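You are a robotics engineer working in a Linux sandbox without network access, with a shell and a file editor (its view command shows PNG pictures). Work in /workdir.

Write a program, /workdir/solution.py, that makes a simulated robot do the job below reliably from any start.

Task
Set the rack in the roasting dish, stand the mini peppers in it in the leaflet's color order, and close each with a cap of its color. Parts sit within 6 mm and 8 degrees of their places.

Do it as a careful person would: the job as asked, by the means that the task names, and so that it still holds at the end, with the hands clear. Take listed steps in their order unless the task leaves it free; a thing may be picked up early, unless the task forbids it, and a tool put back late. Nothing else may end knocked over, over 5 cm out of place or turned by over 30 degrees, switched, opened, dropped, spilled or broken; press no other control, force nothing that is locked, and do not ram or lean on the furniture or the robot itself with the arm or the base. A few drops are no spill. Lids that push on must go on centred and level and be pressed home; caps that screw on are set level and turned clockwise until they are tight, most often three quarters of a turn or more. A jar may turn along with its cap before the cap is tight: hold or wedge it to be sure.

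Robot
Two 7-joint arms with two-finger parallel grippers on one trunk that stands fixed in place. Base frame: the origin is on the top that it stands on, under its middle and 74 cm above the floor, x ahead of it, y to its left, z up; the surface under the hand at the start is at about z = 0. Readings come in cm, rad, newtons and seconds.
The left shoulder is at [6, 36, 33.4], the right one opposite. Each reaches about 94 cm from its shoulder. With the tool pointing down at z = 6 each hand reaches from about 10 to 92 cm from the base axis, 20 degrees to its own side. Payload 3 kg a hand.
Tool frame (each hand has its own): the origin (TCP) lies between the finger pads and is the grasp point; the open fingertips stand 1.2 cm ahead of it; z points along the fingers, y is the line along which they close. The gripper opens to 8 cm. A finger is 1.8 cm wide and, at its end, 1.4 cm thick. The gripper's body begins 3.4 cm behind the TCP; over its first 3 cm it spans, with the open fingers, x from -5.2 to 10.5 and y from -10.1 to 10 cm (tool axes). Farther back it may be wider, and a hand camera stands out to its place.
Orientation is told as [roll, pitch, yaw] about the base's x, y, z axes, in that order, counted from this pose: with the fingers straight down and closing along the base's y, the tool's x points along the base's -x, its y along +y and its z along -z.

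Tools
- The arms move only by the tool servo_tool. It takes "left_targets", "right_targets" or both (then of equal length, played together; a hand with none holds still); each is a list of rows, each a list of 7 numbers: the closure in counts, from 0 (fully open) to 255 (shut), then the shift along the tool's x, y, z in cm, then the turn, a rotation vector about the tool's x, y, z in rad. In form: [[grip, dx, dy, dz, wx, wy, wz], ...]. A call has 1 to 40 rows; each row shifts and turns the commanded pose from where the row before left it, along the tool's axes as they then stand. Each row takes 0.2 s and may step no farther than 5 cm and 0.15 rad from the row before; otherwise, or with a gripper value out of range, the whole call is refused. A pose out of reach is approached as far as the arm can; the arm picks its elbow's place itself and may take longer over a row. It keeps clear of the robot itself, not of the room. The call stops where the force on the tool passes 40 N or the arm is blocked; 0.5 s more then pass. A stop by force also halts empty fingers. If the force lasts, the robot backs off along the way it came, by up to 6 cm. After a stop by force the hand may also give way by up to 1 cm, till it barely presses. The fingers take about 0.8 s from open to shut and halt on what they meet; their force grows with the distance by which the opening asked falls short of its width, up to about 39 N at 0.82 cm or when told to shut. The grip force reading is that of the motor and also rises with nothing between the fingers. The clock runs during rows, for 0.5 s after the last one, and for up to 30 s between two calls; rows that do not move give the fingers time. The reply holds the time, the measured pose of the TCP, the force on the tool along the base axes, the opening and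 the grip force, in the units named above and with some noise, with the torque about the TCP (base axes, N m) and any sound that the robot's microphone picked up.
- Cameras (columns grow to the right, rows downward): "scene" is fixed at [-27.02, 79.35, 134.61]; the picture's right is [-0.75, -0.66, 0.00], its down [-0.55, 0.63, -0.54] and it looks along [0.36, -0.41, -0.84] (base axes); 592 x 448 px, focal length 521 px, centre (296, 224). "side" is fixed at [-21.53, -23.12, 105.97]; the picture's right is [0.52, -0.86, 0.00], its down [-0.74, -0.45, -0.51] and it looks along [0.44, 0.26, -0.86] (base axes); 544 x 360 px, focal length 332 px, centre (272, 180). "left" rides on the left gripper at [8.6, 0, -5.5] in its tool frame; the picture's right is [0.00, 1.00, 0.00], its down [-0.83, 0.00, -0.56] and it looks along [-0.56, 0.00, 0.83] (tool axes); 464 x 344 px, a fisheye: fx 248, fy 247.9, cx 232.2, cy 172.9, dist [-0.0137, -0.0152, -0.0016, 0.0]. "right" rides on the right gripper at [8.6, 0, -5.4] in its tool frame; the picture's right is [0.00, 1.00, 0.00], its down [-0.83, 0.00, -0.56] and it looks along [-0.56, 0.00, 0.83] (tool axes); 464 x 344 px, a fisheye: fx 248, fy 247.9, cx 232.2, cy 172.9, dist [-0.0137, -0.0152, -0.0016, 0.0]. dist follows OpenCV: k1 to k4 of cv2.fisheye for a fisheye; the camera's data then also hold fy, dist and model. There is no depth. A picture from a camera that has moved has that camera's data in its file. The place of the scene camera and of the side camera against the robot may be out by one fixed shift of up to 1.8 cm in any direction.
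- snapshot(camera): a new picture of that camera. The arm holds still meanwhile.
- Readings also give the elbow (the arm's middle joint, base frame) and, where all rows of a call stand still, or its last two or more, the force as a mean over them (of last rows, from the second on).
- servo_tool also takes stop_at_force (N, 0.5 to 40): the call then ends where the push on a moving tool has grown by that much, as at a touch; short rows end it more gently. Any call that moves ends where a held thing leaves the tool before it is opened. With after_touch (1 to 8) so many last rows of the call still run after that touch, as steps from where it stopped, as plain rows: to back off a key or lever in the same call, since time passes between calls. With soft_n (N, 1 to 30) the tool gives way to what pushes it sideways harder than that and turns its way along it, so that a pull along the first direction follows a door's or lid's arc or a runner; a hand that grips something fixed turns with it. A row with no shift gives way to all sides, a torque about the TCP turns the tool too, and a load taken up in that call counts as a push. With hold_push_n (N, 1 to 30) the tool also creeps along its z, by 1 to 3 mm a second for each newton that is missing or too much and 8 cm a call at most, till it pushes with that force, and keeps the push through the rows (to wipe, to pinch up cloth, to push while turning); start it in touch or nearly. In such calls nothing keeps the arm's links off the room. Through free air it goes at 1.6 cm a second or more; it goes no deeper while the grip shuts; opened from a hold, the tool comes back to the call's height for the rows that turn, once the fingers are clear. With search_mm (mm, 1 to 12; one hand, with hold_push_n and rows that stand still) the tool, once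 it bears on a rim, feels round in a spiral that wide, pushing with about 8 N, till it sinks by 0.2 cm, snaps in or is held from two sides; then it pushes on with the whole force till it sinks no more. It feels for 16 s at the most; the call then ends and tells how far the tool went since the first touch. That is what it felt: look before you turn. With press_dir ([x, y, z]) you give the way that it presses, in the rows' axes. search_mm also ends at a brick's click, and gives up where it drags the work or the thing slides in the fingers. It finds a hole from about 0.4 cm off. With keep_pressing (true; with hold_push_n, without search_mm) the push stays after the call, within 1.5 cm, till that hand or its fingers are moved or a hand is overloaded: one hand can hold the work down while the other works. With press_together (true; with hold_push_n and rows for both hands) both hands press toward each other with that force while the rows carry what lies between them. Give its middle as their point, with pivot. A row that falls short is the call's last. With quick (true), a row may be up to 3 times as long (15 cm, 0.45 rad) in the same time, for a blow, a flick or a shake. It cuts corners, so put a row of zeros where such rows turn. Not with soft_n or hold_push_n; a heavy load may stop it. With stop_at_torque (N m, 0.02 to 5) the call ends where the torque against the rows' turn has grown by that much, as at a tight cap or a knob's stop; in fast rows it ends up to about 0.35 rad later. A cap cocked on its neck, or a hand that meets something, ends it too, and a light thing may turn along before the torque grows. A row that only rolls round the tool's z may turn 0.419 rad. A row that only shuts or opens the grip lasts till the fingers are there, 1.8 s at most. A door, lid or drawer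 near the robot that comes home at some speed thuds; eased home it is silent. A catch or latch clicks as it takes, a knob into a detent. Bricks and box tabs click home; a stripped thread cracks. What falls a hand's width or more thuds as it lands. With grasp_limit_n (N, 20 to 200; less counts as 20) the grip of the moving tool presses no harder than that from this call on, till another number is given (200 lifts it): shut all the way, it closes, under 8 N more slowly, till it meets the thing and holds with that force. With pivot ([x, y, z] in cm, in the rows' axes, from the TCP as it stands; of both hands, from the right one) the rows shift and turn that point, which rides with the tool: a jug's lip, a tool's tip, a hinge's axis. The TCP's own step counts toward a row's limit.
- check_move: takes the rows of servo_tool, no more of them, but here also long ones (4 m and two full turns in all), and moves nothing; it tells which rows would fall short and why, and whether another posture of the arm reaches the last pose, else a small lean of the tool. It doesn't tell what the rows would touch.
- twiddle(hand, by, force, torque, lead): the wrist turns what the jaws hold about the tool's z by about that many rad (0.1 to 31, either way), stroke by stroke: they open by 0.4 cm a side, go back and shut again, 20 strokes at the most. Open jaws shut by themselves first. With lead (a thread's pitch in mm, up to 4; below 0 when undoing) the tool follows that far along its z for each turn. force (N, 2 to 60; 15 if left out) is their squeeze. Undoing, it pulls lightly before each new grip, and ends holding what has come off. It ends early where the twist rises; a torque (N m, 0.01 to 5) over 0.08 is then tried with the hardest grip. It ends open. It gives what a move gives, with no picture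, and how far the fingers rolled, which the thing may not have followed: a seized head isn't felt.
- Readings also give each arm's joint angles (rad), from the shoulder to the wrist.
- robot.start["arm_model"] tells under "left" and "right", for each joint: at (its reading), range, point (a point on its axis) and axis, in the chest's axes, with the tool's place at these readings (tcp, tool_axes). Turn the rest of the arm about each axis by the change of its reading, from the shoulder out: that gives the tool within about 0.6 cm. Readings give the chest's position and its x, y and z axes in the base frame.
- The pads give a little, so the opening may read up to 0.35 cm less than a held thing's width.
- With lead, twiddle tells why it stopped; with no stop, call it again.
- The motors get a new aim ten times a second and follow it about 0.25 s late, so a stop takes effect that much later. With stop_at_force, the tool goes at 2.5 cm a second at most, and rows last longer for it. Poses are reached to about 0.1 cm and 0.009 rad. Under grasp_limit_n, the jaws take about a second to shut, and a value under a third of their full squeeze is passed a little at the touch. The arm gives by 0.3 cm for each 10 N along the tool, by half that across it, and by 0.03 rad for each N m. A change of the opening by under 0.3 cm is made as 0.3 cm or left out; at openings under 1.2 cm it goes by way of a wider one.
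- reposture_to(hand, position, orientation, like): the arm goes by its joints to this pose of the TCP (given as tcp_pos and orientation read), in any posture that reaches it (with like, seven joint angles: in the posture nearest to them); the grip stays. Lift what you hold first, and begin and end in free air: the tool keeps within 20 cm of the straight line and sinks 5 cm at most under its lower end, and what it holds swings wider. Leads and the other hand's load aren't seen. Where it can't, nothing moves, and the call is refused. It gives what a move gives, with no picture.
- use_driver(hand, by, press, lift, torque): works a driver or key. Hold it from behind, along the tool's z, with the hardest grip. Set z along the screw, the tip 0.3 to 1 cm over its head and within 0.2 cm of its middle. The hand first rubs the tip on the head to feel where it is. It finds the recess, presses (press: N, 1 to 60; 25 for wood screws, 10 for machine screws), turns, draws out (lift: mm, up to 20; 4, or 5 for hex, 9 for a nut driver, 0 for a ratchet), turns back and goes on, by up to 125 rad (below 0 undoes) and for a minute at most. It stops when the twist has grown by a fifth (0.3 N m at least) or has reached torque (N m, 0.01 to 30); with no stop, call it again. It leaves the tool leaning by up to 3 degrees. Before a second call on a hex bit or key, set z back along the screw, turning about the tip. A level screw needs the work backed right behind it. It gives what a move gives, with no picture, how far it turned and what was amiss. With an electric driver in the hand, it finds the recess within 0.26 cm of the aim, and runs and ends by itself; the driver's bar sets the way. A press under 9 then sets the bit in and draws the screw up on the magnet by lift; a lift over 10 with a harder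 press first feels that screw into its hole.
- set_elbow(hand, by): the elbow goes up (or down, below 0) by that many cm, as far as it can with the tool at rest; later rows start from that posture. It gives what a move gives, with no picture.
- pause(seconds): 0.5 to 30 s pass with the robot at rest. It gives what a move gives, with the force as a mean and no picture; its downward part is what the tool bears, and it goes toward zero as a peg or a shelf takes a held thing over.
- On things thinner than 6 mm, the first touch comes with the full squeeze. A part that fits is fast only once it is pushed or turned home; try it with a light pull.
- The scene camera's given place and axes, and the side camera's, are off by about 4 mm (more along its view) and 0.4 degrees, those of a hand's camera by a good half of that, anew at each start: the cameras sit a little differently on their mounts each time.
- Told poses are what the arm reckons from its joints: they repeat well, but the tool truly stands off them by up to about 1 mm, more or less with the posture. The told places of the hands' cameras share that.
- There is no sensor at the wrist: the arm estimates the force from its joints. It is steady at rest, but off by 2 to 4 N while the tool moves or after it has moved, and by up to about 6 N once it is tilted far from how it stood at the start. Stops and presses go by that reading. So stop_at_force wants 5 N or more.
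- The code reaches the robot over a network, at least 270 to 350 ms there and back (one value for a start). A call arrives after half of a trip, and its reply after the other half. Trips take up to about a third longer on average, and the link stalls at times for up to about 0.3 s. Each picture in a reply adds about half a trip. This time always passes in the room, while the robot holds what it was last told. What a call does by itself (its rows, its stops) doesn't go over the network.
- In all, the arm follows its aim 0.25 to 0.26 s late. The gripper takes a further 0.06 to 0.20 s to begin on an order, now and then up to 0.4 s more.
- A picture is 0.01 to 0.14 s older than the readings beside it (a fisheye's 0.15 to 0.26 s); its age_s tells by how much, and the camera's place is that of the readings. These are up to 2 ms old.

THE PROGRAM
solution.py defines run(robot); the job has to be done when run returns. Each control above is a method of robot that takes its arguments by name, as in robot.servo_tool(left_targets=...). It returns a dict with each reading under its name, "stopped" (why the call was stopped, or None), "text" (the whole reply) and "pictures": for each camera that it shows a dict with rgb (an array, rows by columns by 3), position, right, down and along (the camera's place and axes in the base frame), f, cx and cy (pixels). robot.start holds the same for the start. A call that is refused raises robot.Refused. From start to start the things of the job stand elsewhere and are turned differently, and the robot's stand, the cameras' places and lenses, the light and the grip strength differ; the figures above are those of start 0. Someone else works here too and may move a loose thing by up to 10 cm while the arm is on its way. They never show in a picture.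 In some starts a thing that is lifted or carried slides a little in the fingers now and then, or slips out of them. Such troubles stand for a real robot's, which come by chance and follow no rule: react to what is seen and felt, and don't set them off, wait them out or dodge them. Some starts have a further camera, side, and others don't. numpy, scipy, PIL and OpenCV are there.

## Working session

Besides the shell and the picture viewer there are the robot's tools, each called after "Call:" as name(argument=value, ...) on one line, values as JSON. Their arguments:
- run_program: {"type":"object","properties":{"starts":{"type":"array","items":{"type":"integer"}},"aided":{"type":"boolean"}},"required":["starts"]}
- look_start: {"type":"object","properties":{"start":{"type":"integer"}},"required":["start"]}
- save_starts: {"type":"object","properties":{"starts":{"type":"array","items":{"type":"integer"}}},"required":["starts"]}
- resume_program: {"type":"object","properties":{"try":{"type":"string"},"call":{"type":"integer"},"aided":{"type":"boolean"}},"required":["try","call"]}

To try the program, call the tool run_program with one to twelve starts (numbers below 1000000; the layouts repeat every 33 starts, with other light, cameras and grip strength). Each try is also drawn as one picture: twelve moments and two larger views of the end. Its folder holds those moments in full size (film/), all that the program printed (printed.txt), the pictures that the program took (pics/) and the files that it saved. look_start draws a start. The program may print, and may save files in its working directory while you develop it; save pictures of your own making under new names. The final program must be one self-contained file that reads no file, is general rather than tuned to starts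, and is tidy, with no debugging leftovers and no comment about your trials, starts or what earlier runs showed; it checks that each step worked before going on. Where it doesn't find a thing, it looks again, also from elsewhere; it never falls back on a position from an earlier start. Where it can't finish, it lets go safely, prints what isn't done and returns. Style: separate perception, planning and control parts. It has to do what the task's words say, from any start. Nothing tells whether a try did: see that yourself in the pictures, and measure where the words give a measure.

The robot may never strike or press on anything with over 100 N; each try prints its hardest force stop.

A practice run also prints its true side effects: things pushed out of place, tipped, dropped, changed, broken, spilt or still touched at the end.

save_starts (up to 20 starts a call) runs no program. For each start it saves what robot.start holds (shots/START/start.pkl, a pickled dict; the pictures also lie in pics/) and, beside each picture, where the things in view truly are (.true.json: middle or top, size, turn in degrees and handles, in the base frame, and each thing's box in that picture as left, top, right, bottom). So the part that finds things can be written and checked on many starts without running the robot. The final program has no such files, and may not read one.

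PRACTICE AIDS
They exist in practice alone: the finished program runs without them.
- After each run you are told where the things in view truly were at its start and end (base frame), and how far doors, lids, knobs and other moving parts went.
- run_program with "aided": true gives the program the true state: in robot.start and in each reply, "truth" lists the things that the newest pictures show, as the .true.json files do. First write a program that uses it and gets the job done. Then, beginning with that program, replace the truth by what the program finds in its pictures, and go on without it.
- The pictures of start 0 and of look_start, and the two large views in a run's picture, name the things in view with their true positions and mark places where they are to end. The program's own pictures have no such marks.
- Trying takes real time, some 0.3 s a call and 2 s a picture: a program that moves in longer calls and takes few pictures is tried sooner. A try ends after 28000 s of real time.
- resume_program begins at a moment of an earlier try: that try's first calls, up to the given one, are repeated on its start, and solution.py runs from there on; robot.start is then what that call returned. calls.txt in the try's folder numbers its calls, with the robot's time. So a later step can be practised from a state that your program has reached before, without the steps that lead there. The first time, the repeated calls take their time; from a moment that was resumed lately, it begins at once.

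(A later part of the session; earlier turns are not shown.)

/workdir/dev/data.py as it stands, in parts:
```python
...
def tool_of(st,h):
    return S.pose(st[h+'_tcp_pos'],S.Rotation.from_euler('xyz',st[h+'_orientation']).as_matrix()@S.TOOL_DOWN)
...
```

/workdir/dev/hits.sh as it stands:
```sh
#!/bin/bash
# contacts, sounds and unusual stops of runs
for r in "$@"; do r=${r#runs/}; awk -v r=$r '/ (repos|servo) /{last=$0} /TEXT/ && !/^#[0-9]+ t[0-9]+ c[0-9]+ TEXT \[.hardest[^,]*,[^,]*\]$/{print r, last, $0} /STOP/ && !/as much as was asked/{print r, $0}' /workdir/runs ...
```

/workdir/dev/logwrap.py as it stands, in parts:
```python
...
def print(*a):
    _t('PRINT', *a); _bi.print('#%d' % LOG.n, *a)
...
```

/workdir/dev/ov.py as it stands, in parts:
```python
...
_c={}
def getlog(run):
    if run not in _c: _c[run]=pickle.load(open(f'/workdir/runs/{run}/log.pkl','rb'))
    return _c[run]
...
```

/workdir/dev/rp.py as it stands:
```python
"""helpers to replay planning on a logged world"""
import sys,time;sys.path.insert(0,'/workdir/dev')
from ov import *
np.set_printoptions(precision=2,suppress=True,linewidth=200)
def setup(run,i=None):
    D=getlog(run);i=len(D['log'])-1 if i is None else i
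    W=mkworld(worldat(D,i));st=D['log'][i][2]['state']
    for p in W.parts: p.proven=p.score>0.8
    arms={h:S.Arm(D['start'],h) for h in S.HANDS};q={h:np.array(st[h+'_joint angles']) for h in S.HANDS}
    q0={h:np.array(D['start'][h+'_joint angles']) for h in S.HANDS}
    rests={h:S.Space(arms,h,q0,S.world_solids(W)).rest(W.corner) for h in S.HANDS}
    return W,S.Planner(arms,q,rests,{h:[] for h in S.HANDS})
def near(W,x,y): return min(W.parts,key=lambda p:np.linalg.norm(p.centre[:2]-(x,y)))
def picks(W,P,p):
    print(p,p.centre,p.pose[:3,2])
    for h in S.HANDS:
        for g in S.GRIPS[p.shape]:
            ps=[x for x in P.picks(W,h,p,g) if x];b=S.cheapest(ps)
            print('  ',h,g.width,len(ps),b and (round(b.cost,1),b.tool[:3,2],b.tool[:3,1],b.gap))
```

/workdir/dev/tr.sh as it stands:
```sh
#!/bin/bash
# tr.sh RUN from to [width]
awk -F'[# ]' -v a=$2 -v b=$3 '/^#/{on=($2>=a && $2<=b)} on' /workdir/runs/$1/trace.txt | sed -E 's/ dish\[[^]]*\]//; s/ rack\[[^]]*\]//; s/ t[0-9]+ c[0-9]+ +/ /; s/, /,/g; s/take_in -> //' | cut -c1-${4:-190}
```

Call:
run_program(starts=[14,15,16,18,20,21,22,23], aided=true)

```text
start 14: the program ran to its end; ended at 717 s after 355 calls; force stops 0; side effects: none; picture: runs/018_start14/film.png
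truly, at the start (base frame, cm): cream roasting dish middle [32.8, 18.1, 1.7], turned -90.0 degrees; steel pepper rack middle [27.4, 61.2, 2.5], turned -92.0 degrees; red mini pepper middle [21.9, -17.6, 3.8], turned 92.0 degrees; red pepper cap middle [52.0, 54.6, 2.9], turned -90.0 degrees; yellow mini pepper middle [29.8, -10.5, 3.8], turned -176.0 degrees; yellow pepper cap middle [44.0, 46.9, 2.9], turned -50.0 degrees; green mini pepper middle [44.3, -34.8, 2.3], turned -92.0 degrees; green pepper cap middle [44.0, 70.1, 2.9], turned -10.0 degrees; orange mini pepper middle [17.8, -24.6, 2.8], turned 178.0 degrees; orange pepper cap middle [52.0, 62.4, 2.9], turned 30.0 degrees; orange mini pepper middle [33.3, -18.5, 3.8], turned 10.0 degrees; orange pepper cap middle [57.6, 45.6, 2.3], turned -20.0 degrees; green mini pepper middle [14.8, -13.7, 2.8], turned 94.0 degrees; green pepper cap middle [44.0, 54.6, 2.9], turned 110.0 degrees; yellow mini pepper middle [27.5, -36.4, 3.8], turned -169.0 degrees; yellow pepper cap middle [54.8, 76.3, 2.1], turned 75.0 degrees
truly, at the end (base frame, cm): cream roasting dish middle [32.8, 18.1, 1.7], turned -90.0 degrees; steel pepper rack middle [32.7, 18.1, 2.9], turned -90.0 degrees; red mini pepper middle [28.5, 6.1, 3.2], turned 88.0 degrees; red pepper cap middle [28.5, 6.1, 7.3], turned -142.0 degrees; yellow mini pepper middle [28.4, 14.0, 3.2], turned 78.0 degrees; yellow pepper cap middle [37.2, 22.0, 7.3], turned -69.0 degrees; green mini pepper middle [37.0, 13.9, 3.2], turned 35.0 degrees; green pepper cap middle [37.0, 14.0, 7.3], turned -76.0 degrees; orange mini pepper middle [37.0, 6.0, 3.2], turned -116.0 degrees; orange pepper cap middle [28.4, 30.1, 7.3], turned -105.0 degrees; orange mini pepper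 middle [28.6, 30.1, 3.2], turned -16.0 degrees; orange pepper cap middle [37.0, 6.0, 7.3], turned -30.0 degrees; green mini pepper middle [28.2, 21.9, 3.2], turned 48.0 degrees; green pepper cap middle [28.4, 22.0, 7.3], turned 103.0 degrees; yellow mini pepper middle [37.2, 22.0, 3.2], turned -13.0 degrees; yellow pepper cap middle [28.4, 14.0, 7.3], turned 24.0 degrees
#84 Trying again: the green pepper could not be set down there.
#355 The job is done.
cpu 70 pics 81 t 716.7

start 15: the program ran to its end; ended at 628 s after 317 calls; force stops 0; side effects: none; picture: runs/018_start15/film.png
truly, at the start (base frame, cm): cream roasting dish middle [32.5, 18.9, 1.7], turned -87.0 degrees; steel pepper rack middle [27.2, 62.4, 2.5], turned -89.0 degrees; red mini pepper middle [24.7, -18.5, 3.8], turned -90.0 degrees; red pepper cap middle [56.5, 50.8, 2.9], turned 0.0 degrees; yellow mini pepper middle [35.7, -10.0, 3.8], turned -12.0 degrees; yellow pepper cap middle [46.2, 46.5, 2.9], turned -50.0 degrees; green mini pepper middle [43.0, -34.5, 2.3], turned -87.0 degrees; green pepper cap middle [44.9, 73.8, 2.9], turned -167.0 degrees; orange mini pepper middle [23.2, -10.0, 3.8], turned 89.0 degrees; orange pepper cap middle [58.0, 61.4, 2.9], turned 113.0 degrees; orange mini pepper middle [36.8, -17.9, 3.8], turned 58.0 degrees; orange pepper cap middle [54.7, 44.0, 2.9], turned 93.0 degrees; green mini pepper middle [15.6, -11.1, 2.8], turned 80.0 degrees; green pepper cap middle [46.2, 54.3, 2.9], turned 110.0 degrees; yellow mini pepper middle [23.4, -34.9, 3.8], turned 52.0 degrees; yellow pepper cap middle [57.4, 72.3, 2.9], turned -91.0 degrees
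truly, at the end (base frame, cm): cream roasting dish middle [32.5, 18.9, 1.7], turned -87.0 degrees; steel pepper rack middle [32.4, 18.8, 2.9], turned -87.0 degrees; red mini pepper middle [36.1, 31.1, 3.2], turned 2.0 degrees; red pepper cap middle [28.9, 6.7, 7.3], turned -171.0 degrees; yellow mini pepper middle [28.3, 14.5, 3.2], turned 68.0 degrees; yellow pepper cap middle [36.5, 23.0, 7.3], turned -127.0 degrees; green mini pepper middle [27.7, 22.8, 3.2], turned 78.0 degrees; green pepper cap middle [37.1, 15.1, 7.3], turned 31.0 degrees; orange mini pepper middle [37.3, 7.2, 3.2], turned 125.0 degrees; orange pepper cap middle [37.4, 7.1, 7.3], turned 91.0 degrees; orange mini pepper middle [27.6, 30.7, 3.2], turned 123.0 degrees; orange pepper cap middle [27.7, 30.8, 7.3], turned 52.0 degrees; green mini pepper middle [36.9, 15.1, 3.2], turned 124.0 degrees; green pepper cap middle [27.8, 22.7, 7.3], turned -35.0 degrees; yellow mini pepper middle [36.7, 22.9, 3.2], turned 55.0 degrees; yellow pepper cap middle [28.5, 14.5, 7.3], turned 160.0 degrees
#317 The job is done.
cpu 64 pics 72 t 628.0

start 16: the program ran to its end; ended at 738 s after 375 calls; force stops 0; side effects: none; picture: runs/018_start16/film.png
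truly, at the start (base frame, cm): cream roasting dish middle [26.9, 24.4, 1.7], turned -87.0 degrees; steel pepper rack middle [23.1, 63.6, 2.5], turned -92.0 degrees; red mini pepper middle [10.2, -3.9, 2.8], turned 137.0 degrees; red pepper cap middle [50.2, 60.3, 2.9], turned -5.0 degrees; yellow mini pepper middle [29.3, -1.2, 3.8], turned -14.0 degrees; yellow pepper cap middle [41.0, 52.9, 2.9], turned -48.0 degrees; green mini pepper middle [29.3, -32.4, 3.8], turned 69.0 degrees; green pepper cap middle [40.3, 76.2, 2.9], turned -8.0 degrees; orange mini pepper middle [9.9, -18.5, 2.8], turned -81.0 degrees; orange pepper cap middle [51.1, 68.9, 2.9], turned -100.0 degrees; orange mini pepper middle [33.4, -9.9, 3.8], turned 87.0 degrees; orange pepper cap middle [48.9, 53.1, 2.9], turned 72.0 degrees; green mini pepper middle [20.2, -4.7, 3.8], turned 36.0 degrees; green pepper cap middle [40.8, 60.7, 2.9], turned 112.0 degrees; yellow mini pepper middle [20.5, -28.7, 3.8], turned 61.0 degrees; yellow pepper cap middle [49.8, 79.2, 2.9], turned -132.0 degrees
truly, at the end (base frame, cm): cream roasting dish middle [26.9, 24.4, 1.7], turned -87.0 degrees; steel pepper rack middle [26.8, 24.3, 2.9], turned -87.0 degrees; red mini pepper middle [30.3, 36.3, 3.2], turned 172.0 degrees; red pepper cap middle [30.5, 36.2, 7.3], turned -91.0 degrees; yellow mini pepper middle [22.7, 20.2, 3.2], turned -29.0 degrees; yellow pepper cap middle [22.7, 20.3, 7.3], turned -92.0 degrees; green mini pepper middle [31.4, 20.4, 3.2], turned 16.0 degrees; green pepper cap middle [22.3, 28.2, 7.3], turned -132.0 degrees; orange mini pepper middle [31.9, 12.5, 3.2], turned -157.0 degrees; orange pepper cap middle [21.8, 36.0, 7.3], turned -163.0 degrees; orange mini pepper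 middle [21.9, 36.1, 3.2], turned 92.0 degrees; orange pepper cap middle [31.8, 12.5, 7.3], turned -16.0 degrees; green mini pepper middle [22.4, 28.2, 3.2], turned -41.0 degrees; green pepper cap middle [31.6, 20.5, 7.3], turned 78.0 degrees; yellow mini pepper middle [30.8, 28.3, 3.2], turned 43.0 degrees; yellow pepper cap middle [31.0, 28.3, 7.3], turned -170.0 degrees
#194 Trying again: the orange cap could not be set down there.
#242 Trying again: the left arm found no free way.
#375 The job is done.
cpu 70 pics 82 t 737.5

start 18: the program ran to its end; ended at 722 s after 349 calls; force stops 0; side effects: none; picture: runs/018_start18/film.png
truly, at the start (base frame, cm): cream roasting dish middle [31.4, 18.1, 1.7], turned -93.0 degrees; steel pepper rack middle [27.7, 60.1, 2.5], turned -92.0 degrees; red mini pepper middle [24.7, -18.5, 3.8], turned -90.0 degrees; red pepper cap middle [54.6, 57.0, 2.9], turned -88.0 degrees; yellow mini pepper middle [44.7, -11.8, 2.3], turned -97.0 degrees; yellow pepper cap middle [47.0, 48.9, 2.9], turned -48.0 degrees; green mini pepper middle [44.7, -33.8, 2.3], turned 85.0 degrees; green pepper cap middle [46.1, 72.2, 2.9], turned -8.0 degrees; orange mini pepper middle [23.4, -26.2, 3.8], turned -77.0 degrees; orange pepper cap middle [54.3, 64.7, 2.9], turned 32.0 degrees; orange mini pepper middle [33.3, -18.5, 3.8], turned 10.0 degrees; orange pepper cap middle [57.1, 47.0, 2.9], turned -51.0 degrees; green mini pepper middle [14.9, -12.2, 2.8], turned 169.0 degrees; green pepper cap middle [46.7, 56.6, 2.9], turned 112.0 degrees; yellow mini pepper middle [24.0, -37.0, 3.8], turned 117.0 degrees; yellow pepper cap middle [55.1, 76.1, 2.9], turned 53.0 degrees
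truly, at the end (base frame, cm): cream roasting dish middle [31.4, 18.1, 1.7], turned -93.0 degrees; steel pepper rack middle [31.4, 18.0, 2.9], turned -92.0 degrees; red mini pepper middle [36.2, 29.8, 3.2], turned -6.0 degrees; red pepper cap middle [26.6, 6.2, 7.3], turned 177.0 degrees; yellow mini pepper middle [36.0, 21.8, 3.2], turned 87.0 degrees; yellow pepper cap middle [36.0, 21.8, 7.3], turned -88.0 degrees; green mini pepper middle [26.9, 22.0, 3.2], turned -164.0 degrees; green pepper cap middle [27.1, 22.0, 7.3], turned -45.0 degrees; orange mini pepper middle [27.6, 30.3, 3.2], turned -138.0 degrees; orange pepper cap middle [35.4, 5.8, 7.3], turned -80.0 degrees; orange mini pepper middle [35.4, 5.7, 3.2], turned 14.0 degrees; orange pepper cap middle [27.5, 30.1, 7.3], turned 169.0 degrees; green mini pepper middle [35.7, 13.9, 3.2], turned 60.0 degrees; green pepper cap middle [35.7, 13.9, 7.3], turned 102.0 degrees; yellow mini pepper middle [26.9, 14.1, 3.2], turned 169.0 degrees; yellow pepper cap middle [26.9, 14.2, 7.3], turned -41.0 degrees
#118 Trying again: the red pepper slipped out of the fingers.
#349 The job is done.
cpu 72 pics 75 t 721.7

start 20: the program ran to its end; ended at 882 s after 432 calls; force stops 0; side effects: none; picture: runs/018_start20/film.png
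truly, at the start (base frame, cm): cream roasting dish middle [27.1, 23.4, 1.7], turned -89.0 degrees; steel pepper rack middle [23.0, 64.9, 2.5], turned -92.0 degrees; red mini pepper middle [19.7, -13.4, 3.8], turned -88.0 degrees; red pepper cap middle [46.9, 59.6, 2.9], turned -90.0 degrees; yellow mini pepper middle [30.0, -9.8, 3.8], turned -117.0 degrees; yellow pepper cap middle [39.0, 51.9, 2.9], turned -50.0 degrees; green mini pepper middle [40.4, -28.1, 2.3], turned 105.0 degrees; green pepper cap middle [39.0, 77.5, 2.9], turned 112.0 degrees; orange mini pepper middle [12.6, -12.8, 2.8], turned 10.0 degrees; orange pepper cap middle [52.7, 67.3, 2.3], turned 95.0 degrees; orange mini pepper middle [32.9, -19.4, 3.8], turned -91.0 degrees; orange pepper cap middle [46.9, 51.9, 2.9], turned 70.0 degrees; green mini pepper middle [16.8, -3.5, 3.8], turned -31.0 degrees; green pepper cap middle [39.0, 59.6, 2.9], turned 110.0 degrees; yellow mini pepper middle [20.8, -40.7, 2.3], turned 8.0 degrees; yellow pepper cap middle [52.6, 77.2, 2.3], turned -16.0 degrees
truly, at the end (base frame, cm): cream roasting dish middle [27.1, 23.4, 1.7], turned -89.0 degrees; steel pepper rack middle [27.2, 23.4, 2.9], turned -89.0 degrees; red mini pepper middle [23.2, 11.4, 3.2], turned -117.0 degrees; red pepper cap middle [31.1, 35.6, 7.3], turned 118.0 degrees; yellow mini pepper middle [23.0, 19.3, 3.2], turned -106.0 degrees; yellow pepper cap middle [31.3, 27.6, 7.3], turned -106.0 degrees; green mini pepper middle [31.5, 19.6, 3.2], turned 45.0 degrees; green pepper cap middle [22.8, 27.4, 7.3], turned -78.0 degrees; orange mini pepper middle [31.9, 11.6, 3.2], turned 21.0 degrees; orange pepper cap middle [22.7, 35.3, 7.3], turned -95.0 degrees; orange mini pepper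 middle [22.6, 35.3, 3.2], turned -102.0 degrees; orange pepper cap middle [31.7, 11.6, 7.3], turned -100.0 degrees; green mini pepper middle [22.7, 27.4, 3.2], turned -114.0 degrees; green pepper cap middle [31.4, 19.7, 7.3], turned 0.0 degrees; yellow mini pepper middle [31.3, 27.5, 3.2], turned 38.0 degrees; yellow pepper cap middle [23.0, 19.4, 7.3], turned 97.0 degrees
#182 Trying again: the green pepper clung to a finger.
#246 Trying again: the yellow pepper could not be set down there.
#309 Trying again: the left arm found no free way.
#432 The job is done.
cpu 93 pics 96 t 881.4

start 21: the program ran to its end; ended at 726 s after 371 calls; force stops 0; side effects: none; picture: runs/018_start21/film.png
truly, at the start (base frame, cm): cream roasting dish middle [30.6, 17.0, 1.7], turned -94.0 degrees; steel pepper rack middle [28.9, 57.1, 2.5], turned -90.0 degrees; red mini pepper middle [16.4, -22.9, 2.8], turned 77.0 degrees; red pepper cap middle [52.0, 54.6, 2.9], turned -90.0 degrees; yellow mini pepper middle [36.6, -10.6, 3.8], turned -11.0 degrees; yellow pepper cap middle [44.0, 46.9, 2.9], turned -50.0 degrees; green mini pepper middle [33.7, -37.5, 3.8], turned 93.0 degrees; green pepper cap middle [44.8, 73.5, 2.9], turned 11.0 degrees; orange mini pepper middle [14.9, -15.3, 2.8], turned 99.0 degrees; orange pepper cap middle [57.8, 61.0, 2.1], turned 6.0 degrees; orange mini pepper middle [33.3, -18.5, 3.8], turned 10.0 degrees; orange pepper cap middle [52.0, 46.9, 2.9], turned 70.0 degrees; green mini pepper middle [24.7, -19.2, 3.8], turned -4.0 degrees; green pepper cap middle [44.0, 54.6, 2.9], turned 110.0 degrees; yellow mini pepper middle [20.1, -36.5, 3.8], turned -131.0 degrees; yellow pepper cap middle [57.8, 73.7, 2.3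], turned -62.0 degrees
truly, at the end (base frame, cm): cream roasting dish middle [30.6, 17.0, 1.7], turned -94.0 degrees; steel pepper rack middle [30.6, 16.9, 2.9], turned -94.0 degrees; red mini pepper middle [36.0, 28.6, 3.2], turned 25.0 degrees; red pepper cap middle [36.0, 28.4, 7.3], turned -124.0 degrees; yellow mini pepper middle [25.8, 13.2, 3.2], turned 57.0 degrees; yellow pepper cap middle [35.0, 20.4, 7.3], turned -101.0 degrees; green mini pepper middle [26.5, 21.0, 3.2], turned 99.0 degrees; green pepper cap middle [26.5, 21.2, 7.3], turned -172.0 degrees; orange mini pepper middle [27.1, 29.3, 3.2], turned 28.0 degrees; orange pepper cap middle [34.0, 4.5, 7.3], turned -160.0 degrees; orange mini pepper middle [33.9, 4.6, 3.2], turned -4.0 degrees; orange pepper cap middle [27.0, 29.2, 7.3], turned 14.0 degrees; green mini pepper middle [34.6, 12.5, 3.2], turned -79.0 degrees; green pepper cap middle [34.7, 12.6, 7.3], turned 21.0 degrees; yellow mini pepper middle [35.0, 20.4, 3.2], turned -132.0 degrees; yellow pepper cap middle [25.9, 13.3, 7.3], turned 13.0 degrees
#131 Trying again: the yellow pepper could not be set down there.
#144 Trying again: the red pepper need not go there after all.
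#223 Trying again: the orange cap could not be set down there.
#371 The job is done.
cpu 74 pics 81 t 725.4

start 22: the program ran to its end; ended at 721 s after 355 calls; force stops 0; side effects: none; picture: runs/018_start22/film.png
truly, at the start (base frame, cm): cream roasting dish middle [33.2, 18.8, 1.7], turned -91.0 degrees; steel pepper rack middle [27.0, 59.4, 2.5], turned -90.0 degrees; red mini pepper middle [25.2, -26.6, 3.8], turned 94.0 degrees; red pepper cap middle [49.2, 73.8, 2.9], turned 169.0 degrees; yellow mini pepper middle [36.0, -12.6, 3.8], turned 18.0 degrees; yellow pepper cap middle [48.6, 45.5, 2.9], turned -110.0 degrees; green mini pepper middle [34.5, -39.8, 3.8], turned -114.0 degrees; green pepper cap middle [42.4, 73.2, 2.9], turned -88.0 degrees; orange mini pepper middle [15.9, -27.6, 2.8], turned 111.0 degrees; orange pepper cap middle [57.8, 57.7, 2.3], turned -132.0 degrees; orange mini pepper middle [34.1, -20.6, 3.8], turned 8.0 degrees; orange pepper cap middle [57.6, 44.9, 2.3], turned -11.0 degrees; green mini pepper middle [15.4, -17.2, 2.8], turned 34.0 degrees; green pepper cap middle [44.2, 54.1, 2.9], turned 109.0 degrees; yellow mini pepper middle [20.6, -37.9, 3.8], turned 157.0 degrees; yellow pepper cap middle [58.1, 72.9, 2.3], turned -19.0 degrees
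truly, at the end (base frame, cm): cream roasting dish middle [33.2, 18.8, 1.7], turned -91.0 degrees; steel pepper rack middle [33.1, 18.7, 2.9], turned -91.0 degrees; red mini pepper middle [37.6, 30.6, 3.2], turned 65.0 degrees; red pepper cap middle [37.5, 30.6, 7.3], turned 60.0 degrees; yellow mini pepper middle [28.8, 14.8, 3.2], turned 5.0 degrees; yellow pepper cap middle [28.8, 14.7, 7.3], turned -114.0 degrees; green mini pepper middle [37.6, 14.7, 3.2], turned -128.0 degrees; green pepper cap middle [28.5, 22.9, 7.3], turned 64.0 degrees; orange mini pepper middle [36.9, 6.9, 3.2], turned 1.0 degrees; orange pepper cap middle [28.8, 30.8, 7.3], turned 75.0 degrees; orange mini pepper middle [29.0, 30.8, 3.2], turned 15.0 degrees; orange pepper cap middle [37.0, 6.8, 7.3], turned 170.0 degrees; green mini pepper middle [28.7, 22.8, 3.2], turned -18.0 degrees; green pepper cap middle [37.4, 14.9, 7.3], turned 113.0 degrees; yellow mini pepper middle [37.4, 22.6, 3.2], turned 84.0 degrees; yellow pepper cap middle [37.3, 22.7, 7.3], turned -173.0 degrees
#355 The job is done.
cpu 67 pics 81 t 720.6

start 23: the program ran to its end; ended at 693 s after 332 calls; force stops 0; side effects: none; picture: runs/018_start23/film.png
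truly, at the start (base frame, cm): cream roasting dish middle [30.5, 18.0, 1.7], turned -89.0 degrees; steel pepper rack middle [27.2, 59.1, 2.5], turned -86.0 degrees; red mini pepper middle [14.9, -16.9, 2.8], turned 62.0 degrees; red pepper cap middle [52.0, 54.6, 2.9], turned -90.0 degrees; yellow mini pepper middle [33.3, -10.5, 3.8], turned -65.0 degrees; yellow pepper cap middle [44.0, 46.9, 2.9], turned -50.0 degrees; green mini pepper middle [31.0, -45.8, 2.3], turned 20.0 degrees; green pepper cap middle [42.6, 71.7, 2.9], turned 51.0 degrees; orange mini pepper middle [24.7, -26.5, 3.8], turned -15.0 degrees; orange pepper cap middle [52.0, 62.4, 2.9], turned 30.0 degrees; orange mini pepper middle [33.3, -18.5, 3.8], turned 10.0 degrees; orange pepper cap middle [54.8, 43.7, 2.9], turned 147.0 degrees; green mini pepper middle [25.2, -7.2, 3.8], turned -159.0 degrees; green pepper cap middle [44.0, 54.6, 2.9], turned 110.0 degrees; yellow mini pepper middle [21.5, -36.4, 3.8], turned -63.0 degrees; yellow pepper cap middle [54.9, 76.3, 2.1], turned -135.0 degrees
truly, at the end (base frame, cm): cream roasting dish middle [30.5, 18.0, 1.7], turned -89.0 degrees; steel pepper rack middle [30.5, 18.0, 2.9], turned -89.0 degrees; red mini pepper middle [26.5, 5.9, 3.2], turned 75.0 degrees; red pepper cap middle [26.6, 5.8, 7.3], turned 167.0 degrees; yellow mini pepper middle [34.6, 22.3, 3.2], turned 3.0 degrees; yellow pepper cap middle [26.2, 14.1, 7.3], turned -51.0 degrees; green mini pepper middle [35.0, 14.2, 3.2], turned 39.0 degrees; green pepper cap middle [25.9, 21.8, 7.3], turned 15.0 degrees; orange mini pepper middle [26.0, 29.8, 3.2], turned -64.0 degrees; orange pepper cap middle [25.9, 29.9, 7.3], turned -90.0 degrees; orange mini pepper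 middle [35.0, 6.2, 3.2], turned 52.0 degrees; orange pepper cap middle [35.1, 6.1, 7.3], turned 120.0 degrees; green mini pepper middle [25.9, 21.7, 3.2], turned 155.0 degrees; green pepper cap middle [35.0, 14.2, 7.3], turned 1.0 degrees; yellow mini pepper middle [26.1, 14.1, 3.2], turned -170.0 degrees; yellow pepper cap middle [34.7, 22.2, 7.3], turned -99.0 degrees
#93 Trying again: the fingers closed to 0.0 cm on the red pepper.
#332 The job is done.
cpu 74 pics 75 t 693.3
```

```bash
cd /workdir && export OMP_NUM_THREADS=1 && bash dev/hits.sh runs/018*; python3 dev/judge.py runs/018*; bash dev/tr.sh 018_start20 172 192 200; echo; bash dev/tr.sh 018_start20 302 314 200; echo;  bash dev/tr.sh 018_start16 184 200 200; echo; bash dev/tr.sh 018_start16 236 246 200
```

```text
018_start18 #117 servo left [24.72,-18.77,12.37] STOP stopped in row 5 (left hand): the held thing left the tool
018_start14 rack [-0.  -0.1] -0.3 | n 7 7 pepper/rack 0.15/0.31 /dish 0.15/0.35 | cap/pepper 0.00/0.22 /rack 0.12/0.20 /dish 0.14/0.16 z [3.2, 7.3] tilt 0 dish err [-0.01 -0.18]
018_start15 rack [ 0.09 -0.11] -0.5 | n 7 7 pepper/rack 0.12/0.30 /dish 0.16/0.32 | cap/pepper 0.17/0.22 /rack 0.24/0.26 /dish 0.15/0.22 z [3.2, 7.3] tilt 0 dish err [ 0.05 -0.04]
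018_start16 rack [ 0.1 -0.1] 0.1 | n 7 7 pepper/rack 0.16/0.31 /dish 0.21/0.46 | cap/pepper 0.14/0.22 /rack 0.19/0.32 /dish 0.25/0.41 z [3.2, 7.3] tilt 0 dish err [ 0.15 -0.06]
018_start18 rack [0.1 0. ] 0.0 | n 7 7 pepper/rack 0.13/0.42 /dish 0.18/0.48 | cap/pepper 0.10/0.22 /rack 0.15/0.26 /dish 0.18/0.34 z [3.2, 7.3] tilt 0 dish err [0.21 0.12]
018_start20 rack [0.  0.1] 0.2 | n 7 7 pepper/rack 0.11/0.18 /dish 0.12/0.30 | cap/pepper 0.10/0.20 /rack 0.12/0.28 /dish 0.14/0.23 z [3.2, 7.3] tilt 0 dish err [-0.16 -0.02]
018_start21 rack [0.1  0.01] -0.8 | n 7 7 pepper/rack 0.19/0.26 /dish 0.27/0.35 | cap/pepper 0.14/0.20 /rack 0.13/0.25 /dish 0.15/0.45 z [3.2, 7.3] tilt 0 dish err [ 0.12 -0.03]
018_start22 rack [ 0.1 -0.1] -0.1 | n 7 7 pepper/rack 0.10/0.36 /dish 0.20/0.38 | cap/pepper 0.14/0.28 /rack 0.23/0.41 /dish 0.29/0.49 z [3.2, 7.3] tilt 0 dish err [-0.04 -0.1 ]
018_start23 rack [0. 0.] -0.4 | n 7 7 pepper/rack 0.20/0.34 /dish 0.16/0.30 | cap/pepper 0.14/0.14 /rack 0.17/0.28 /dish 0.16/0.24 z [3.2, 7.3] tilt 0 dish err [-0.01 -0.02]
#172 servo right [37.99,-13.79,4.34] gap 7.3 F [2.0,1.3,1.6] {'stop_at_force': 8.0}  
#173 servo right [37.99,-13.78,4.33] gap 4.77 F [1.5,1.6,1.5] {'grasp_limit_n': 20}  
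#174 servo right [38.0,-13.84,13.34] gap 4.75 F [1.7,1.4,-0.6]   
#174 plan_place -> right tcp[31.5,19.7,4.7] z[0.0,0.0,-1.0] cost2.2
#175 repos right [31.4,19.7,13.67] gap 4.75 F [0.5,0.7,-1.2]   
#176 pic41 7P 8C LOAD green pepper c[31.51,19.62,12.36] tilt3 s0.98 v1 intool[0.23,0.01,4.21]
#176 plan_place -> right tcp[31.4,19.6,4.6] z[-0.0,0.04,-1.0] cost0.8
#177 servo right [31.52,19.6,11.63] gap 4.75 F [0.2,0.9,-0.3]   
#178 servo right [31.43,19.66,4.72] gap 4.75 F [1.4,-0.4,3.7] {'stop_at_force': 8.0}  
#178 release green pepper c[31.52,19.64,3.41] tilt0 s0.98 v1
#179 servo right [31.41,19.66,4.57] gap 5.94 F [2.0,-0.2,0.3]   
#180 servo right [31.36,19.64,13.53] gap 5.95 F [0.3,-1.0,-1.4]   
#182 servo right [31.38,19.66,13.57] gap 4.93 F [0.1,-1.1,-0.7] {'grasp_limit_n': 20}  
#182 PRINT Trying again: the green pepper clung to a finger.
#182 plan_place -> right tcp[27.9,-9.9,5.2] z[0.02,0.04,-1.0] cost1.6
#182 plan_place -> right tcp[27.9,-9.9,5.2] z[0.02,0.04,-1.0] cost1.6
#183 repos right [27.94,-10.01,14.18] gap 4.93 F [0.3,2.0,-0.8]   
#184 pic43 7P 8C LOAD green pepper c[27.89,-9.99,13.0] tilt2 s0.93 v1 intool[0.19,0.03,4.07]
#184 plan_place -> right tcp[28.1,-10.1,5.1] z[0.0,0.06,-1.0] cost0.3
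#185 servo right [28.04,-10.0,12.05] gap 4.93 F [2.2,-0.4,0.2]   
#186 servo right [28.11,-10.11,5.22] gap 4.91 F [1.4,-0.2,1.3] {'stop_at_force': 8.0}  STOP stopped in row 18 (right hand): the force on the tool changed by as much as was asked; the commanded pose no
#186 release green pepper c[28.04,-10.05,4.04] tilt0 s0.93 v1
#187 servo right [28.1,-10.11,5.22] gap 6.02 F [2.0,0.1,-0.2]   
#188 servo right [28.1,-10.17,14.28] gap 6.02 F [1.9,1.2,-0.7]   
#190 servo right [28.12,-10.16,14.27] gap 4.91 F [1.8,0.8,0.5] {'grasp_limit_n': 20}  
#190 plan_place -> right tcp[28.1,-10.1,5.1] z[0.0,0.06,-1.0] cost0.3
#190 plan_place -> right tcp[28.1,-10.1,5.1] z[0.0,0.06,-1.0] cost0.3
#191 pic45 7P 8C LOAD green pepper c[27.97,-10.15,13.13] tilt2 s0.93 v1 intool[0.16,0.04,4.04]
#191 plan_place -> right tcp[28.2,-10.0,5.0] z[-0.03,0.03,-1.0] cost0.4
#192 servo right [28.18,-9.97,11.94] gap 4.91 F [2.1,-0.5,0.5]   

#302 repos left [39.98,50.47,19.04] gap 5.7 F [1.1,-0.1,0.6]   
#303 repos left [52.35,77.28,11.33] gap 5.7 F [-0.9,-1.0,0.8]   
#304 servo left [52.38,77.33,11.33] gap 6.99 F [-0.6,-1.3,0.8]   
#305 pic69 8P 8C
#305 take yellow cap c[52.02,77.36,1.71] tilt26 s0.98 v3 | left tcp[52.4,77.4,2.3] z[0.06,-0.0,-1.0] cost0.1 | left tcp[22.9,19.5,7.2] z[-0.44,0.24,-0.87] cost3.0
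#306 servo left [52.32,77.32,8.26] gap 6.99 F [-0.7,0.1,1.7]   
#307 servo left [52.42,77.35,2.28] gap 6.99 F [-0.2,-1.5,2.1] {'stop_at_force': 8.0}  
#308 servo left [52.42,77.38,2.28] gap 4.38 F [-0.2,-1.5,2.2] {'grasp_limit_n': 20}  
#309 servo left [52.36,77.29,11.29] gap 4.38 F [-1.1,-1.0,2.8]   
#309 plan_place -> left tcp[22.8,19.5,7.2] z[-0.48,0.12,-0.87] cost3.4
#309 PRINT Trying again: the left arm found no free way.
#309 plan_place -> left tcp[56.1,77.9,1.9] z[0.43,-0.25,-0.87] cost2.0
#309 plan_place -> left tcp[56.1,77.9,1.9] z[0.43,-0.25,-0.87] cost2.0
#310 repos left [56.1,77.94,10.83] gap 4.38 F [-0.8,0.6,0.5]   
#311 pic70 8P 7C LOAD yellow cap c[56.13,77.94,10.02] tilt4 s0.95 v1 intool[1.05,-0.01,1.71]
#311 plan_place -> left tcp[55.9,78.0,2.0] z[0.49,-0.27,-0.83] cost1.0
#312 servo left [55.96,78.06,9.03] gap 4.38 F [-1.2,1.3,1.8]   
#313 servo left [55.84,78.02,2.03] gap 4.38 F [-1.8,-0.2,0.8] {'stop_at_force': 8.0}  
#313 release yellow cap c[55.93,78.0,1.22] tilt0 s0.95 v1
#314 servo left [55.83,77.99,2.01] gap 5.58 F [-1.8,-0.2,1.0]   

#184 repos left [50.96,68.7,12.03] gap 5.95 F [-0.7,-1.6,-1.3]   
#185 servo left [50.97,68.69,12.05] gap 6.94 F [-0.6,-1.2,-1.8]   
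#186 pic43 8P 8C
#186 take orange cap c[51.02,68.81,2.31] tilt3 s0.99 v3 | left tcp[51.0,68.8,3.1] z[0.0,-0.64,-0.76] cost1.2 | left tcp[21.9,36.0,7.3] z[-0.64,-0.03,-0.77] cost4.4
#187 servo left [50.96,68.86,9.01] gap 6.94 F [0.7,0.8,0.3]   
#188 servo left [51.03,68.83,3.21] gap 6.94 F [0.8,1.0,0.2] {'stop_at_force': 8.0}  
#189 servo left [51.04,68.83,3.18] gap 4.49 F [-0.7,0.3,-1.4] {'grasp_limit_n': 20}  
#190 servo left [51.0,68.83,12.15] gap 4.49 F [0.8,-0.8,-0.7]   
#190 plan_place -> left tcp[21.9,36.0,7.4] z[-0.64,-0.03,-0.77] cost4.5
#191 repos left [42.18,57.78,14.65] gap 4.49 F [-0.1,0.5,-0.5]   
#192 repos left [38.13,36.44,24.27] gap 4.49 F [0.7,-0.8,-0.5]   
#193 repos left [21.94,36.05,16.35] gap 4.49 F [1.6,-0.5,-0.3]   
#194 pic44 8P 7C LOAD orange cap c[22.06,36.05,15.38] tilt7 s0.96 v1 intool[-1.36,0.01,1.68]
#194 plan_place -> None
#194 PRINT Trying again: the orange cap could not be set down there.
#194 plan_place -> left tcp[26.0,63.8,2.1] z[0.01,-0.55,-0.84] cost2.5
#194 plan_place -> left tcp[26.0,63.8,2.1] z[0.01,-0.55,-0.84] cost2.5
#195 repos left [25.96,63.76,11.12] gap 4.49 F [-0.3,0.0,-1.2]   
#196 pic45 8P 7C LOAD orange cap c[25.89,63.89,10.11] tilt2 s0.93 v1 intool[-1.33,0.06,1.77]
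#196 plan_place -> left tcp[26.1,63.9,2.2] z[-0.01,-0.56,-0.83] cost0.8
#197 servo left [26.1,63.85,9.19] gap 4.49 F [-1.0,-1.4,0.9]   
#198 servo left [26.18,63.98,2.32] gap 4.49 F [0.3,0.2,-0.2] {'stop_at_force': 8.0}  STOP stopped in row 18 (left hand): the force on the tool changed by as much as was asked; the commanded pose now l
#198 release orange cap c[26.09,64.1,1.31] tilt0 s0.93 v1
#199 servo left [26.17,63.97,2.31] gap 5.68 F [0.2,0.0,-0.3]   
#200 servo left [26.25,63.96,11.34] gap 5.68 F [0.7,-0.9,0.1]   

#236 repos left [17.62,23.07,16.41] gap 4.42 F [3.0,-1.0,-0.3]   
#237 REFUSED reposture_to left [22.1,28.0,16.2] [2.46,0.91,-1.97,2.95,0.8,1.54,-0.35] it found no way there; nothing moved
#238 repos left [25.09,25.04,18.21] gap 4.42 F [0.9,1.3,-1.7]   
#239 REFUSED reposture_to left [22.1,28.0,16.2] [2.46,0.91,-1.97,2.95,0.8,1.54,-0.35] it found no way there; nothing moved
#240 REFUSED reposture_to left [20.7,25.6,19.2] [2.36,0.84,-1.93,2.82,0.7,1.77,-0.38] it found no way there; nothing moved
#241 repos left [24.86,21.9,16.06] gap 4.42 F [1.1,-1.5,-1.8]   
#242 REFUSED reposture_to left [22.1,28.0,16.2] [2.46,0.91,-1.97,2.95,0.8,1.54,-0.35] it found no way there; nothing moved
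#242 PRINT Trying again: the left arm found no free way.
#242 plan_place -> left tcp[27.8,-9.7,2.9] z[-0.27,0.49,-0.83] cost2.9
#242 plan_place -> left tcp[27.8,-9.7,2.9] z[-0.27,0.49,-0.83] cost2.9
#243 repos left [27.83,-9.72,11.85] gap 4.42 F [1.3,-1.5,0.2]   
#244 pic55 8P 7C LOAD green cap c[28.04,-10.06,11.19] tilt1 s0.98 v1 intool[-1.35,0.01,1.33]
#244 plan_place -> left tcp[27.9,-9.6,2.9] z[-0.14,0.53,-0.84] cost1.0
#245 servo left [27.89,-9.62,9.88] gap 4.42 F [1.1,-1.9,-0.2]   
#246 servo left [27.89,-9.57,2.94] gap 4.42 F [0.6,-0.4,5.5] {'stop_at_force': 8.0}  
#246 release green cap c[28.01,-9.97,2.29] tilt0 s0.98 v1
```

```bash
cd /workdir && export OMP_NUM_THREADS=1 && bash dev/tr.sh 018_start20 164 171 200; echo ...; bash dev/tr.sh 018_start20 192 222 170 | grep -v plan_place; python3 dev/ov.py 018_start20 4 0.9 40 41 42 43 44 45 46 47
```

```text
#164 servo right [38.17,-13.67,4.16] gap 4.78 F [0.0,1.7,0.6] {'stop_at_force': 8.0}  
#164 release green pepper c[38.12,-13.97,2.91] tilt0 s0.96 v1
#165 servo right [38.17,-13.69,4.15] gap 5.98 F [-0.2,1.8,1.7]   
#166 servo right [38.1,-13.69,13.25] gap 5.98 F [0.6,1.6,0.8]   
#167 pic39 8P 8C
#167 next_move -> green pepper hole 1 cost 3.6
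#168 repos right [38.02,-13.83,13.35] gap 5.98 F [1.0,0.8,-0.3]   
#169 servo right [38.03,-13.84,13.34] gap 7.3 F [1.4,0.3,0.2]   
#170 pic40 8P 8C
#170 take green pepper c[38.0,-13.81,2.93] tilt2 s0.98 v2 | right tcp[38.0,-13.9,4.3] z[0.01,0.03,-1.0] cost0.3 | right tcp[31.5,19.6,4.7] z[0.0,0.0,-1.0] cost2.1
#171 servo right [37.94,-13.9,10.28] gap 7.3 F [1.1,-0.5,-0.4]   
...
#192 servo right [28.18,-9.97,11.94] gap 4.91 F [2.1,-0.5,0.5]   
#193 servo right [28.1,-9.98,5.26] gap 4.67 F [1.2,0.0,0.4] {'stop_at_force': 8.0}  STOP stopped in row 18 (right hand): the force on the tool changed by as much as was a
#193 release green pepper c[27.92,-10.0,4.12] tilt0 s0.93 v1
#194 servo right [28.18,-10.01,5.32] gap 5.94 F [0.4,0.2,0.2]   
#195 servo right [28.14,-9.99,14.3] gap 5.94 F [2.0,0.9,-0.6]   
#196 pic46 8P 8C
#196 next_move -> green pepper hole 1 cost 2.6
#197 repos right [26.78,-9.76,14.25] gap 5.94 F [1.2,0.6,0.0]   
#198 servo right [26.81,-9.78,14.25] gap 7.33 F [1.0,0.7,-0.1]   
#199 pic47 8P 8C
#200 repos right [27.22,-9.54,16.2] gap 7.33 F [1.2,0.5,-0.4]   
#201 repos right [27.68,-9.45,18.26] gap 7.33 F [1.5,-1.0,-0.1]   
#202 pic48 8P 8C
#203 repos right [26.81,-10.01,14.42] gap 7.33 F [2.1,1.2,0.1]   
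#204 pic49 8P 8C
#204 take green pepper c[26.79,-10.04,4.03] tilt1 s0.96 v3 | right tcp[26.8,-10.0,5.4] z[-0.01,-0.0,-1.0] cost0.3 | right tcp[31.5,19.6,4.7] z[0.0,0.0,-1.0] cost2.3
#205 servo right [26.78,-10.06,11.42] gap 7.33 F [-0.5,0.2,0.5]   
#206 servo right [26.92,-10.09,5.4] gap 7.33 F [0.3,0.1,-0.2] {'stop_at_force': 8.0}  
#207 servo right [26.9,-10.08,5.43] gap 4.64 F [0.3,0.1,0.0] {'grasp_limit_n': 20}  
#208 servo right [26.9,-10.12,14.35] gap 4.64 F [1.0,-1.0,-1.6]   
#209 repos right [31.52,19.58,13.67] gap 4.66 F [0.8,-0.3,-0.5]   
#210 pic50 7P 8C LOAD green pepper c[31.41,19.65,12.24] tilt1 s0.96 v1 intool[-0.07,-0.02,4.33]
#211 servo right [31.83,19.41,11.74] gap 4.64 F [0.7,0.4,0.5]   
#212 servo right [31.6,19.53,4.82] gap 4.64 F [0.6,0.1,1.6] {'stop_at_force': 8.0}  
#212 release green pepper c[31.47,19.61,3.39] tilt0 s0.96 v1
#213 servo right [31.61,19.51,4.71] gap 5.84 F [0.6,-0.3,-0.3]   
#214 servo right [31.63,19.41,13.67] gap 5.84 F [1.1,0.0,-0.8]   
#215 pic51 8P 8C
#215 next_move -> yellow pepper hole None cost 8.9
#216 repos right [46.56,-12.29,21.67] gap 5.84 F [0.4,0.6,0.0]   
#217 repos right [21.34,-40.03,11.96] gap 5.84 F [1.0,-0.4,0.2]   
#218 servo right [21.33,-40.04,11.95] gap 8.0 F [1.0,-0.4,0.4]   
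#219 pic52 8P 8C
#220 repos right [21.01,-40.41,11.71] gap 8.0 F [1.1,-1.3,0.9]   
#221 pic53 8P 8C
#221 take yellow pepper c[20.85,-40.53,2.59] tilt89 s0.97 v3 | right tcp[21.0,-40.4,2.7] z[-0.79,-0.04,-0.61] cost1.6 | right tcp[27.9,-10.0,3.7] z[0.09,-0.13,-0.99] cost
#222 servo right [21.06,-40.42,8.66] gap 8.0 F [1.9,-1.1,0.5]   
```

View /workdir/view/a.png

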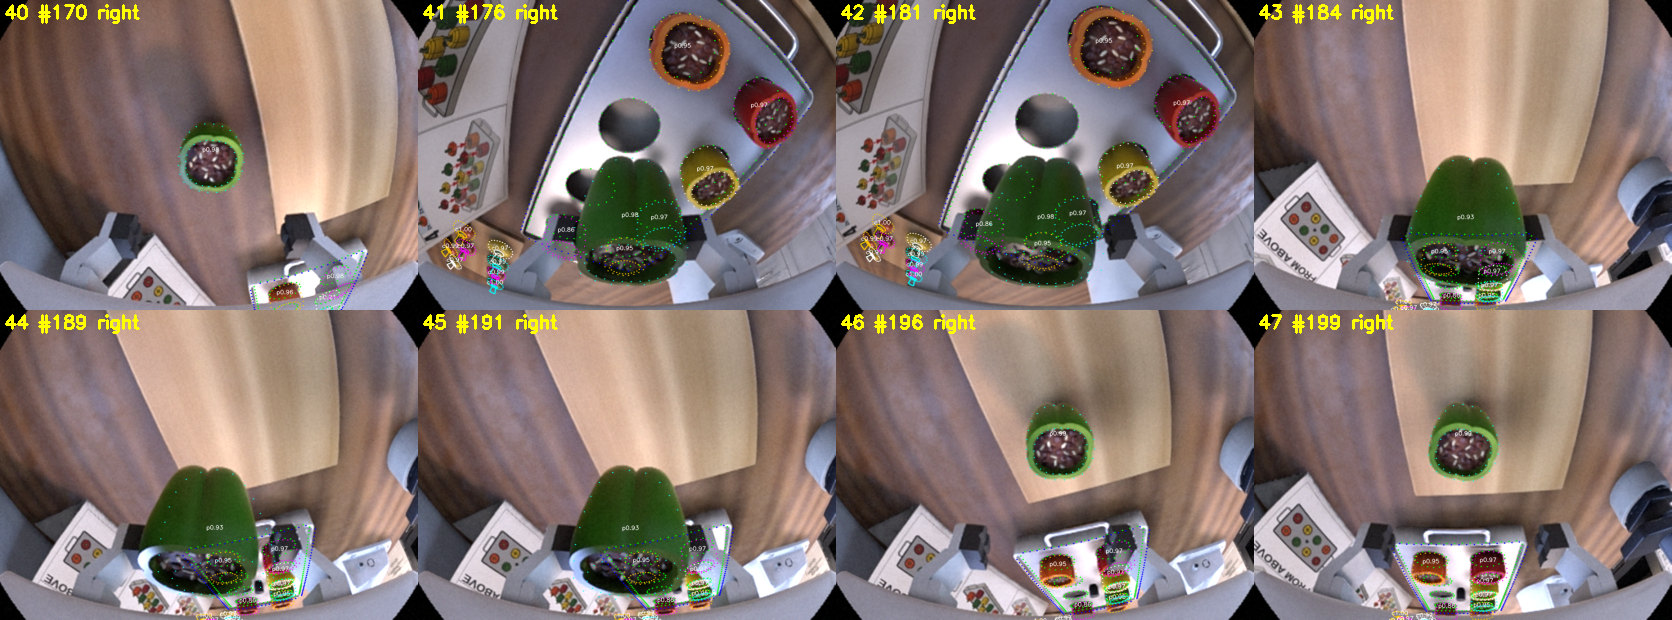

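```bash
cd /workdir && export OMP_NUM_THREADS=1 && cat > dev/q.py <<'E'
import sys;sys.path.insert(0,'/workdir/dev')
from rp import *
import glob,data,ov,collections
out=collections.Counter()
for r in sorted(glob.glob('/workdir/runs/01[5678]*')):
    run=r.split('/')[-1];D=getlog(run)
    for i in D['worlds']:
        if i-1 in D['worlds'] and D['worlds'][i-1]['load'] and not D['worlds'][i]['load']:
            l=D['worlds'][i-1]['load']
            if l[0]!='pepper': continue
            T=data.tool_of(D['log'][i-1][2]['state'],D['log'][i-1][1])
            a=T[:3,:3].T@l[2][:3,2]
            out[int(round(np.degrees(np.arctan2(a[0],-a[2]))/5)*5)]+=1
    ov._c.clear()
print(sorted(out.items()))
E
python3 dev/q.py
```

```text
[(-160, 1), (-140, 1), (-125, 1), (-100, 2), (-90, 1), (-85, 1), (-75, 1), (-65, 1), (-60, 3), (-55, 2), (-50, 7), (-45, 4), (-40, 3), (-35, 2), (-30, 3), (-25, 5), (-20, 15), (-15, 4), (-10, 14), (-5, 3), (0, 34), (5, 3), (10, 40), (15, 3), (20, 22), (25, 6), (30, 20), (40, 5), (50, 10), (55, 4), (60, 5), (65, 1), (70, 1), (75, 1), (80, 1), (170, 1)]
```

```bash
cd /workdir && export OMP_NUM_THREADS=1 && cat dev/judge.py | head -30; cat > dev/q.py <<'E'
import sys;sys.path.insert(0,'/workdir/dev')
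from rp import *
D=getlog('018_start14');print([t for t in D['log'][22][2]['truth'] if 'mini' in str(t)][:3])
E
python3 dev/q.py | cut -c1-900; for r in runs/01[678]*; do awk '/ take .*pepper c/{match($0,/tilt[0-9]+/);t=substr($0,RSTART+4,RLENGTH-4); match($0,/z\[[^]]*\]/); z=substr($0,RSTART,RLENGTH); w=1} /LOAD/ && w{match($0,/tilt[0-9]+/); if(t>60) printf "%s>%s ",t,substr($0,RSTART+4,RLENGTH-4); w=0}' $r/trace.txt; done
```

```text
"""errors at the end of aided runs, from the truth in the last pictures"""
import sys;sys.path.insert(0,'/workdir/dev')
from ov import *
np.set_printoptions(precision=2,suppress=True,linewidth=200)
def judge(run):
    D=getlog(run);T=None
    for t,h,r in D['log'][::-1][:4]:
        if r.get('truth') and (T is None or len(r['truth'])>len(T)): T=r['truth']
    if not T: return print(run,'no truth')
    d=worldat(D,len(D['log']));g=lambda n:[t for t in T if n in t['name']]
    def P(t,ref):
        y=np.radians(t['yaw']);e=(S.yaw_of(ref)-y+np.pi/2)%np.pi-np.pi/2
        return S.flat_pose(*t['centre'][:2],y+np.clip(e,-0.0087,0.0087))
    dish,rack=P(g('dish')[0],d['dish']),P(g('rack')[0],d['rack'])
    def miss(F,ts): return np.array([np.linalg.norm(S.to_local(F,t['centre'])[:2]-S.HOLES,axis=1).min() for t in ts])
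    pe,ca=g('mini'),g('cap');rel=np.array([min(np.linalg.norm(np.subtract(c['centre'],p['centre'])[:2]) for p in pe) for c in ca])
    f=lambda a:'%.2f/%.2f'%(np.median(a),a.max()) if len(a) else '-'
    print(run,'rack',S.to_local(dish,rack[:3,3])[:2],'%.1f'%np.degrees(S.yaw_of(np.linalg.inv(dish)@rack)),'| n',len(pe),len(ca),'pepper/rack',f(miss(rack,pe)),'/dish',f(miss(dish,pe)),'| cap/pepper',f(rel[rel<3]),'/rack',f(miss(rack,ca)),'/dish',f(miss(dish,ca)),
      'z',sorted({t['centre'][2] for t in pe+ca}),'tilt',max(t['tilt'] for t in pe+ca),'dish err',S.to_local(dish,d['dish'][:3,3])[:2])
if __name__=='__main__':
    for r in sys.argv[1:]: judge(r.replace('runs/',''))
[{'name': 'red mini pepper', 'centre': [21.9, -17.6, 3.8], 'size': [5.2, 5.1, 5.6], 'yaw': 92.0, 'tilt': 0, 'foot_top_z': [1.0, 6.6]}, {'name': 'yellow mini pepper', 'centre': [29.8, -10.5, 3.8], 'size': [5.2, 5.1, 5.6], 'yaw': -176.0, 'tilt': 0, 'foot_top_z': [1.0, 6.6]}, {'name': 'green mini pepper', 'centre': [44.3, -34.8, 2.3], 'size': [5.2, 5.1, 5.6], 'yaw': -92.0, 'tilt': 85, 'foot_top_z': [-0.5, 5.1]}]
89>14 86>88 88>12 89>85 85>4 73>7 90>13 90>87 87>9 86>2 88>11 85>88 85>3 84>3 86>1 84>2 92>85 86>3 84>2 85>2 86>3 86>1 85>1 89>84 74>12 86>12 
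```

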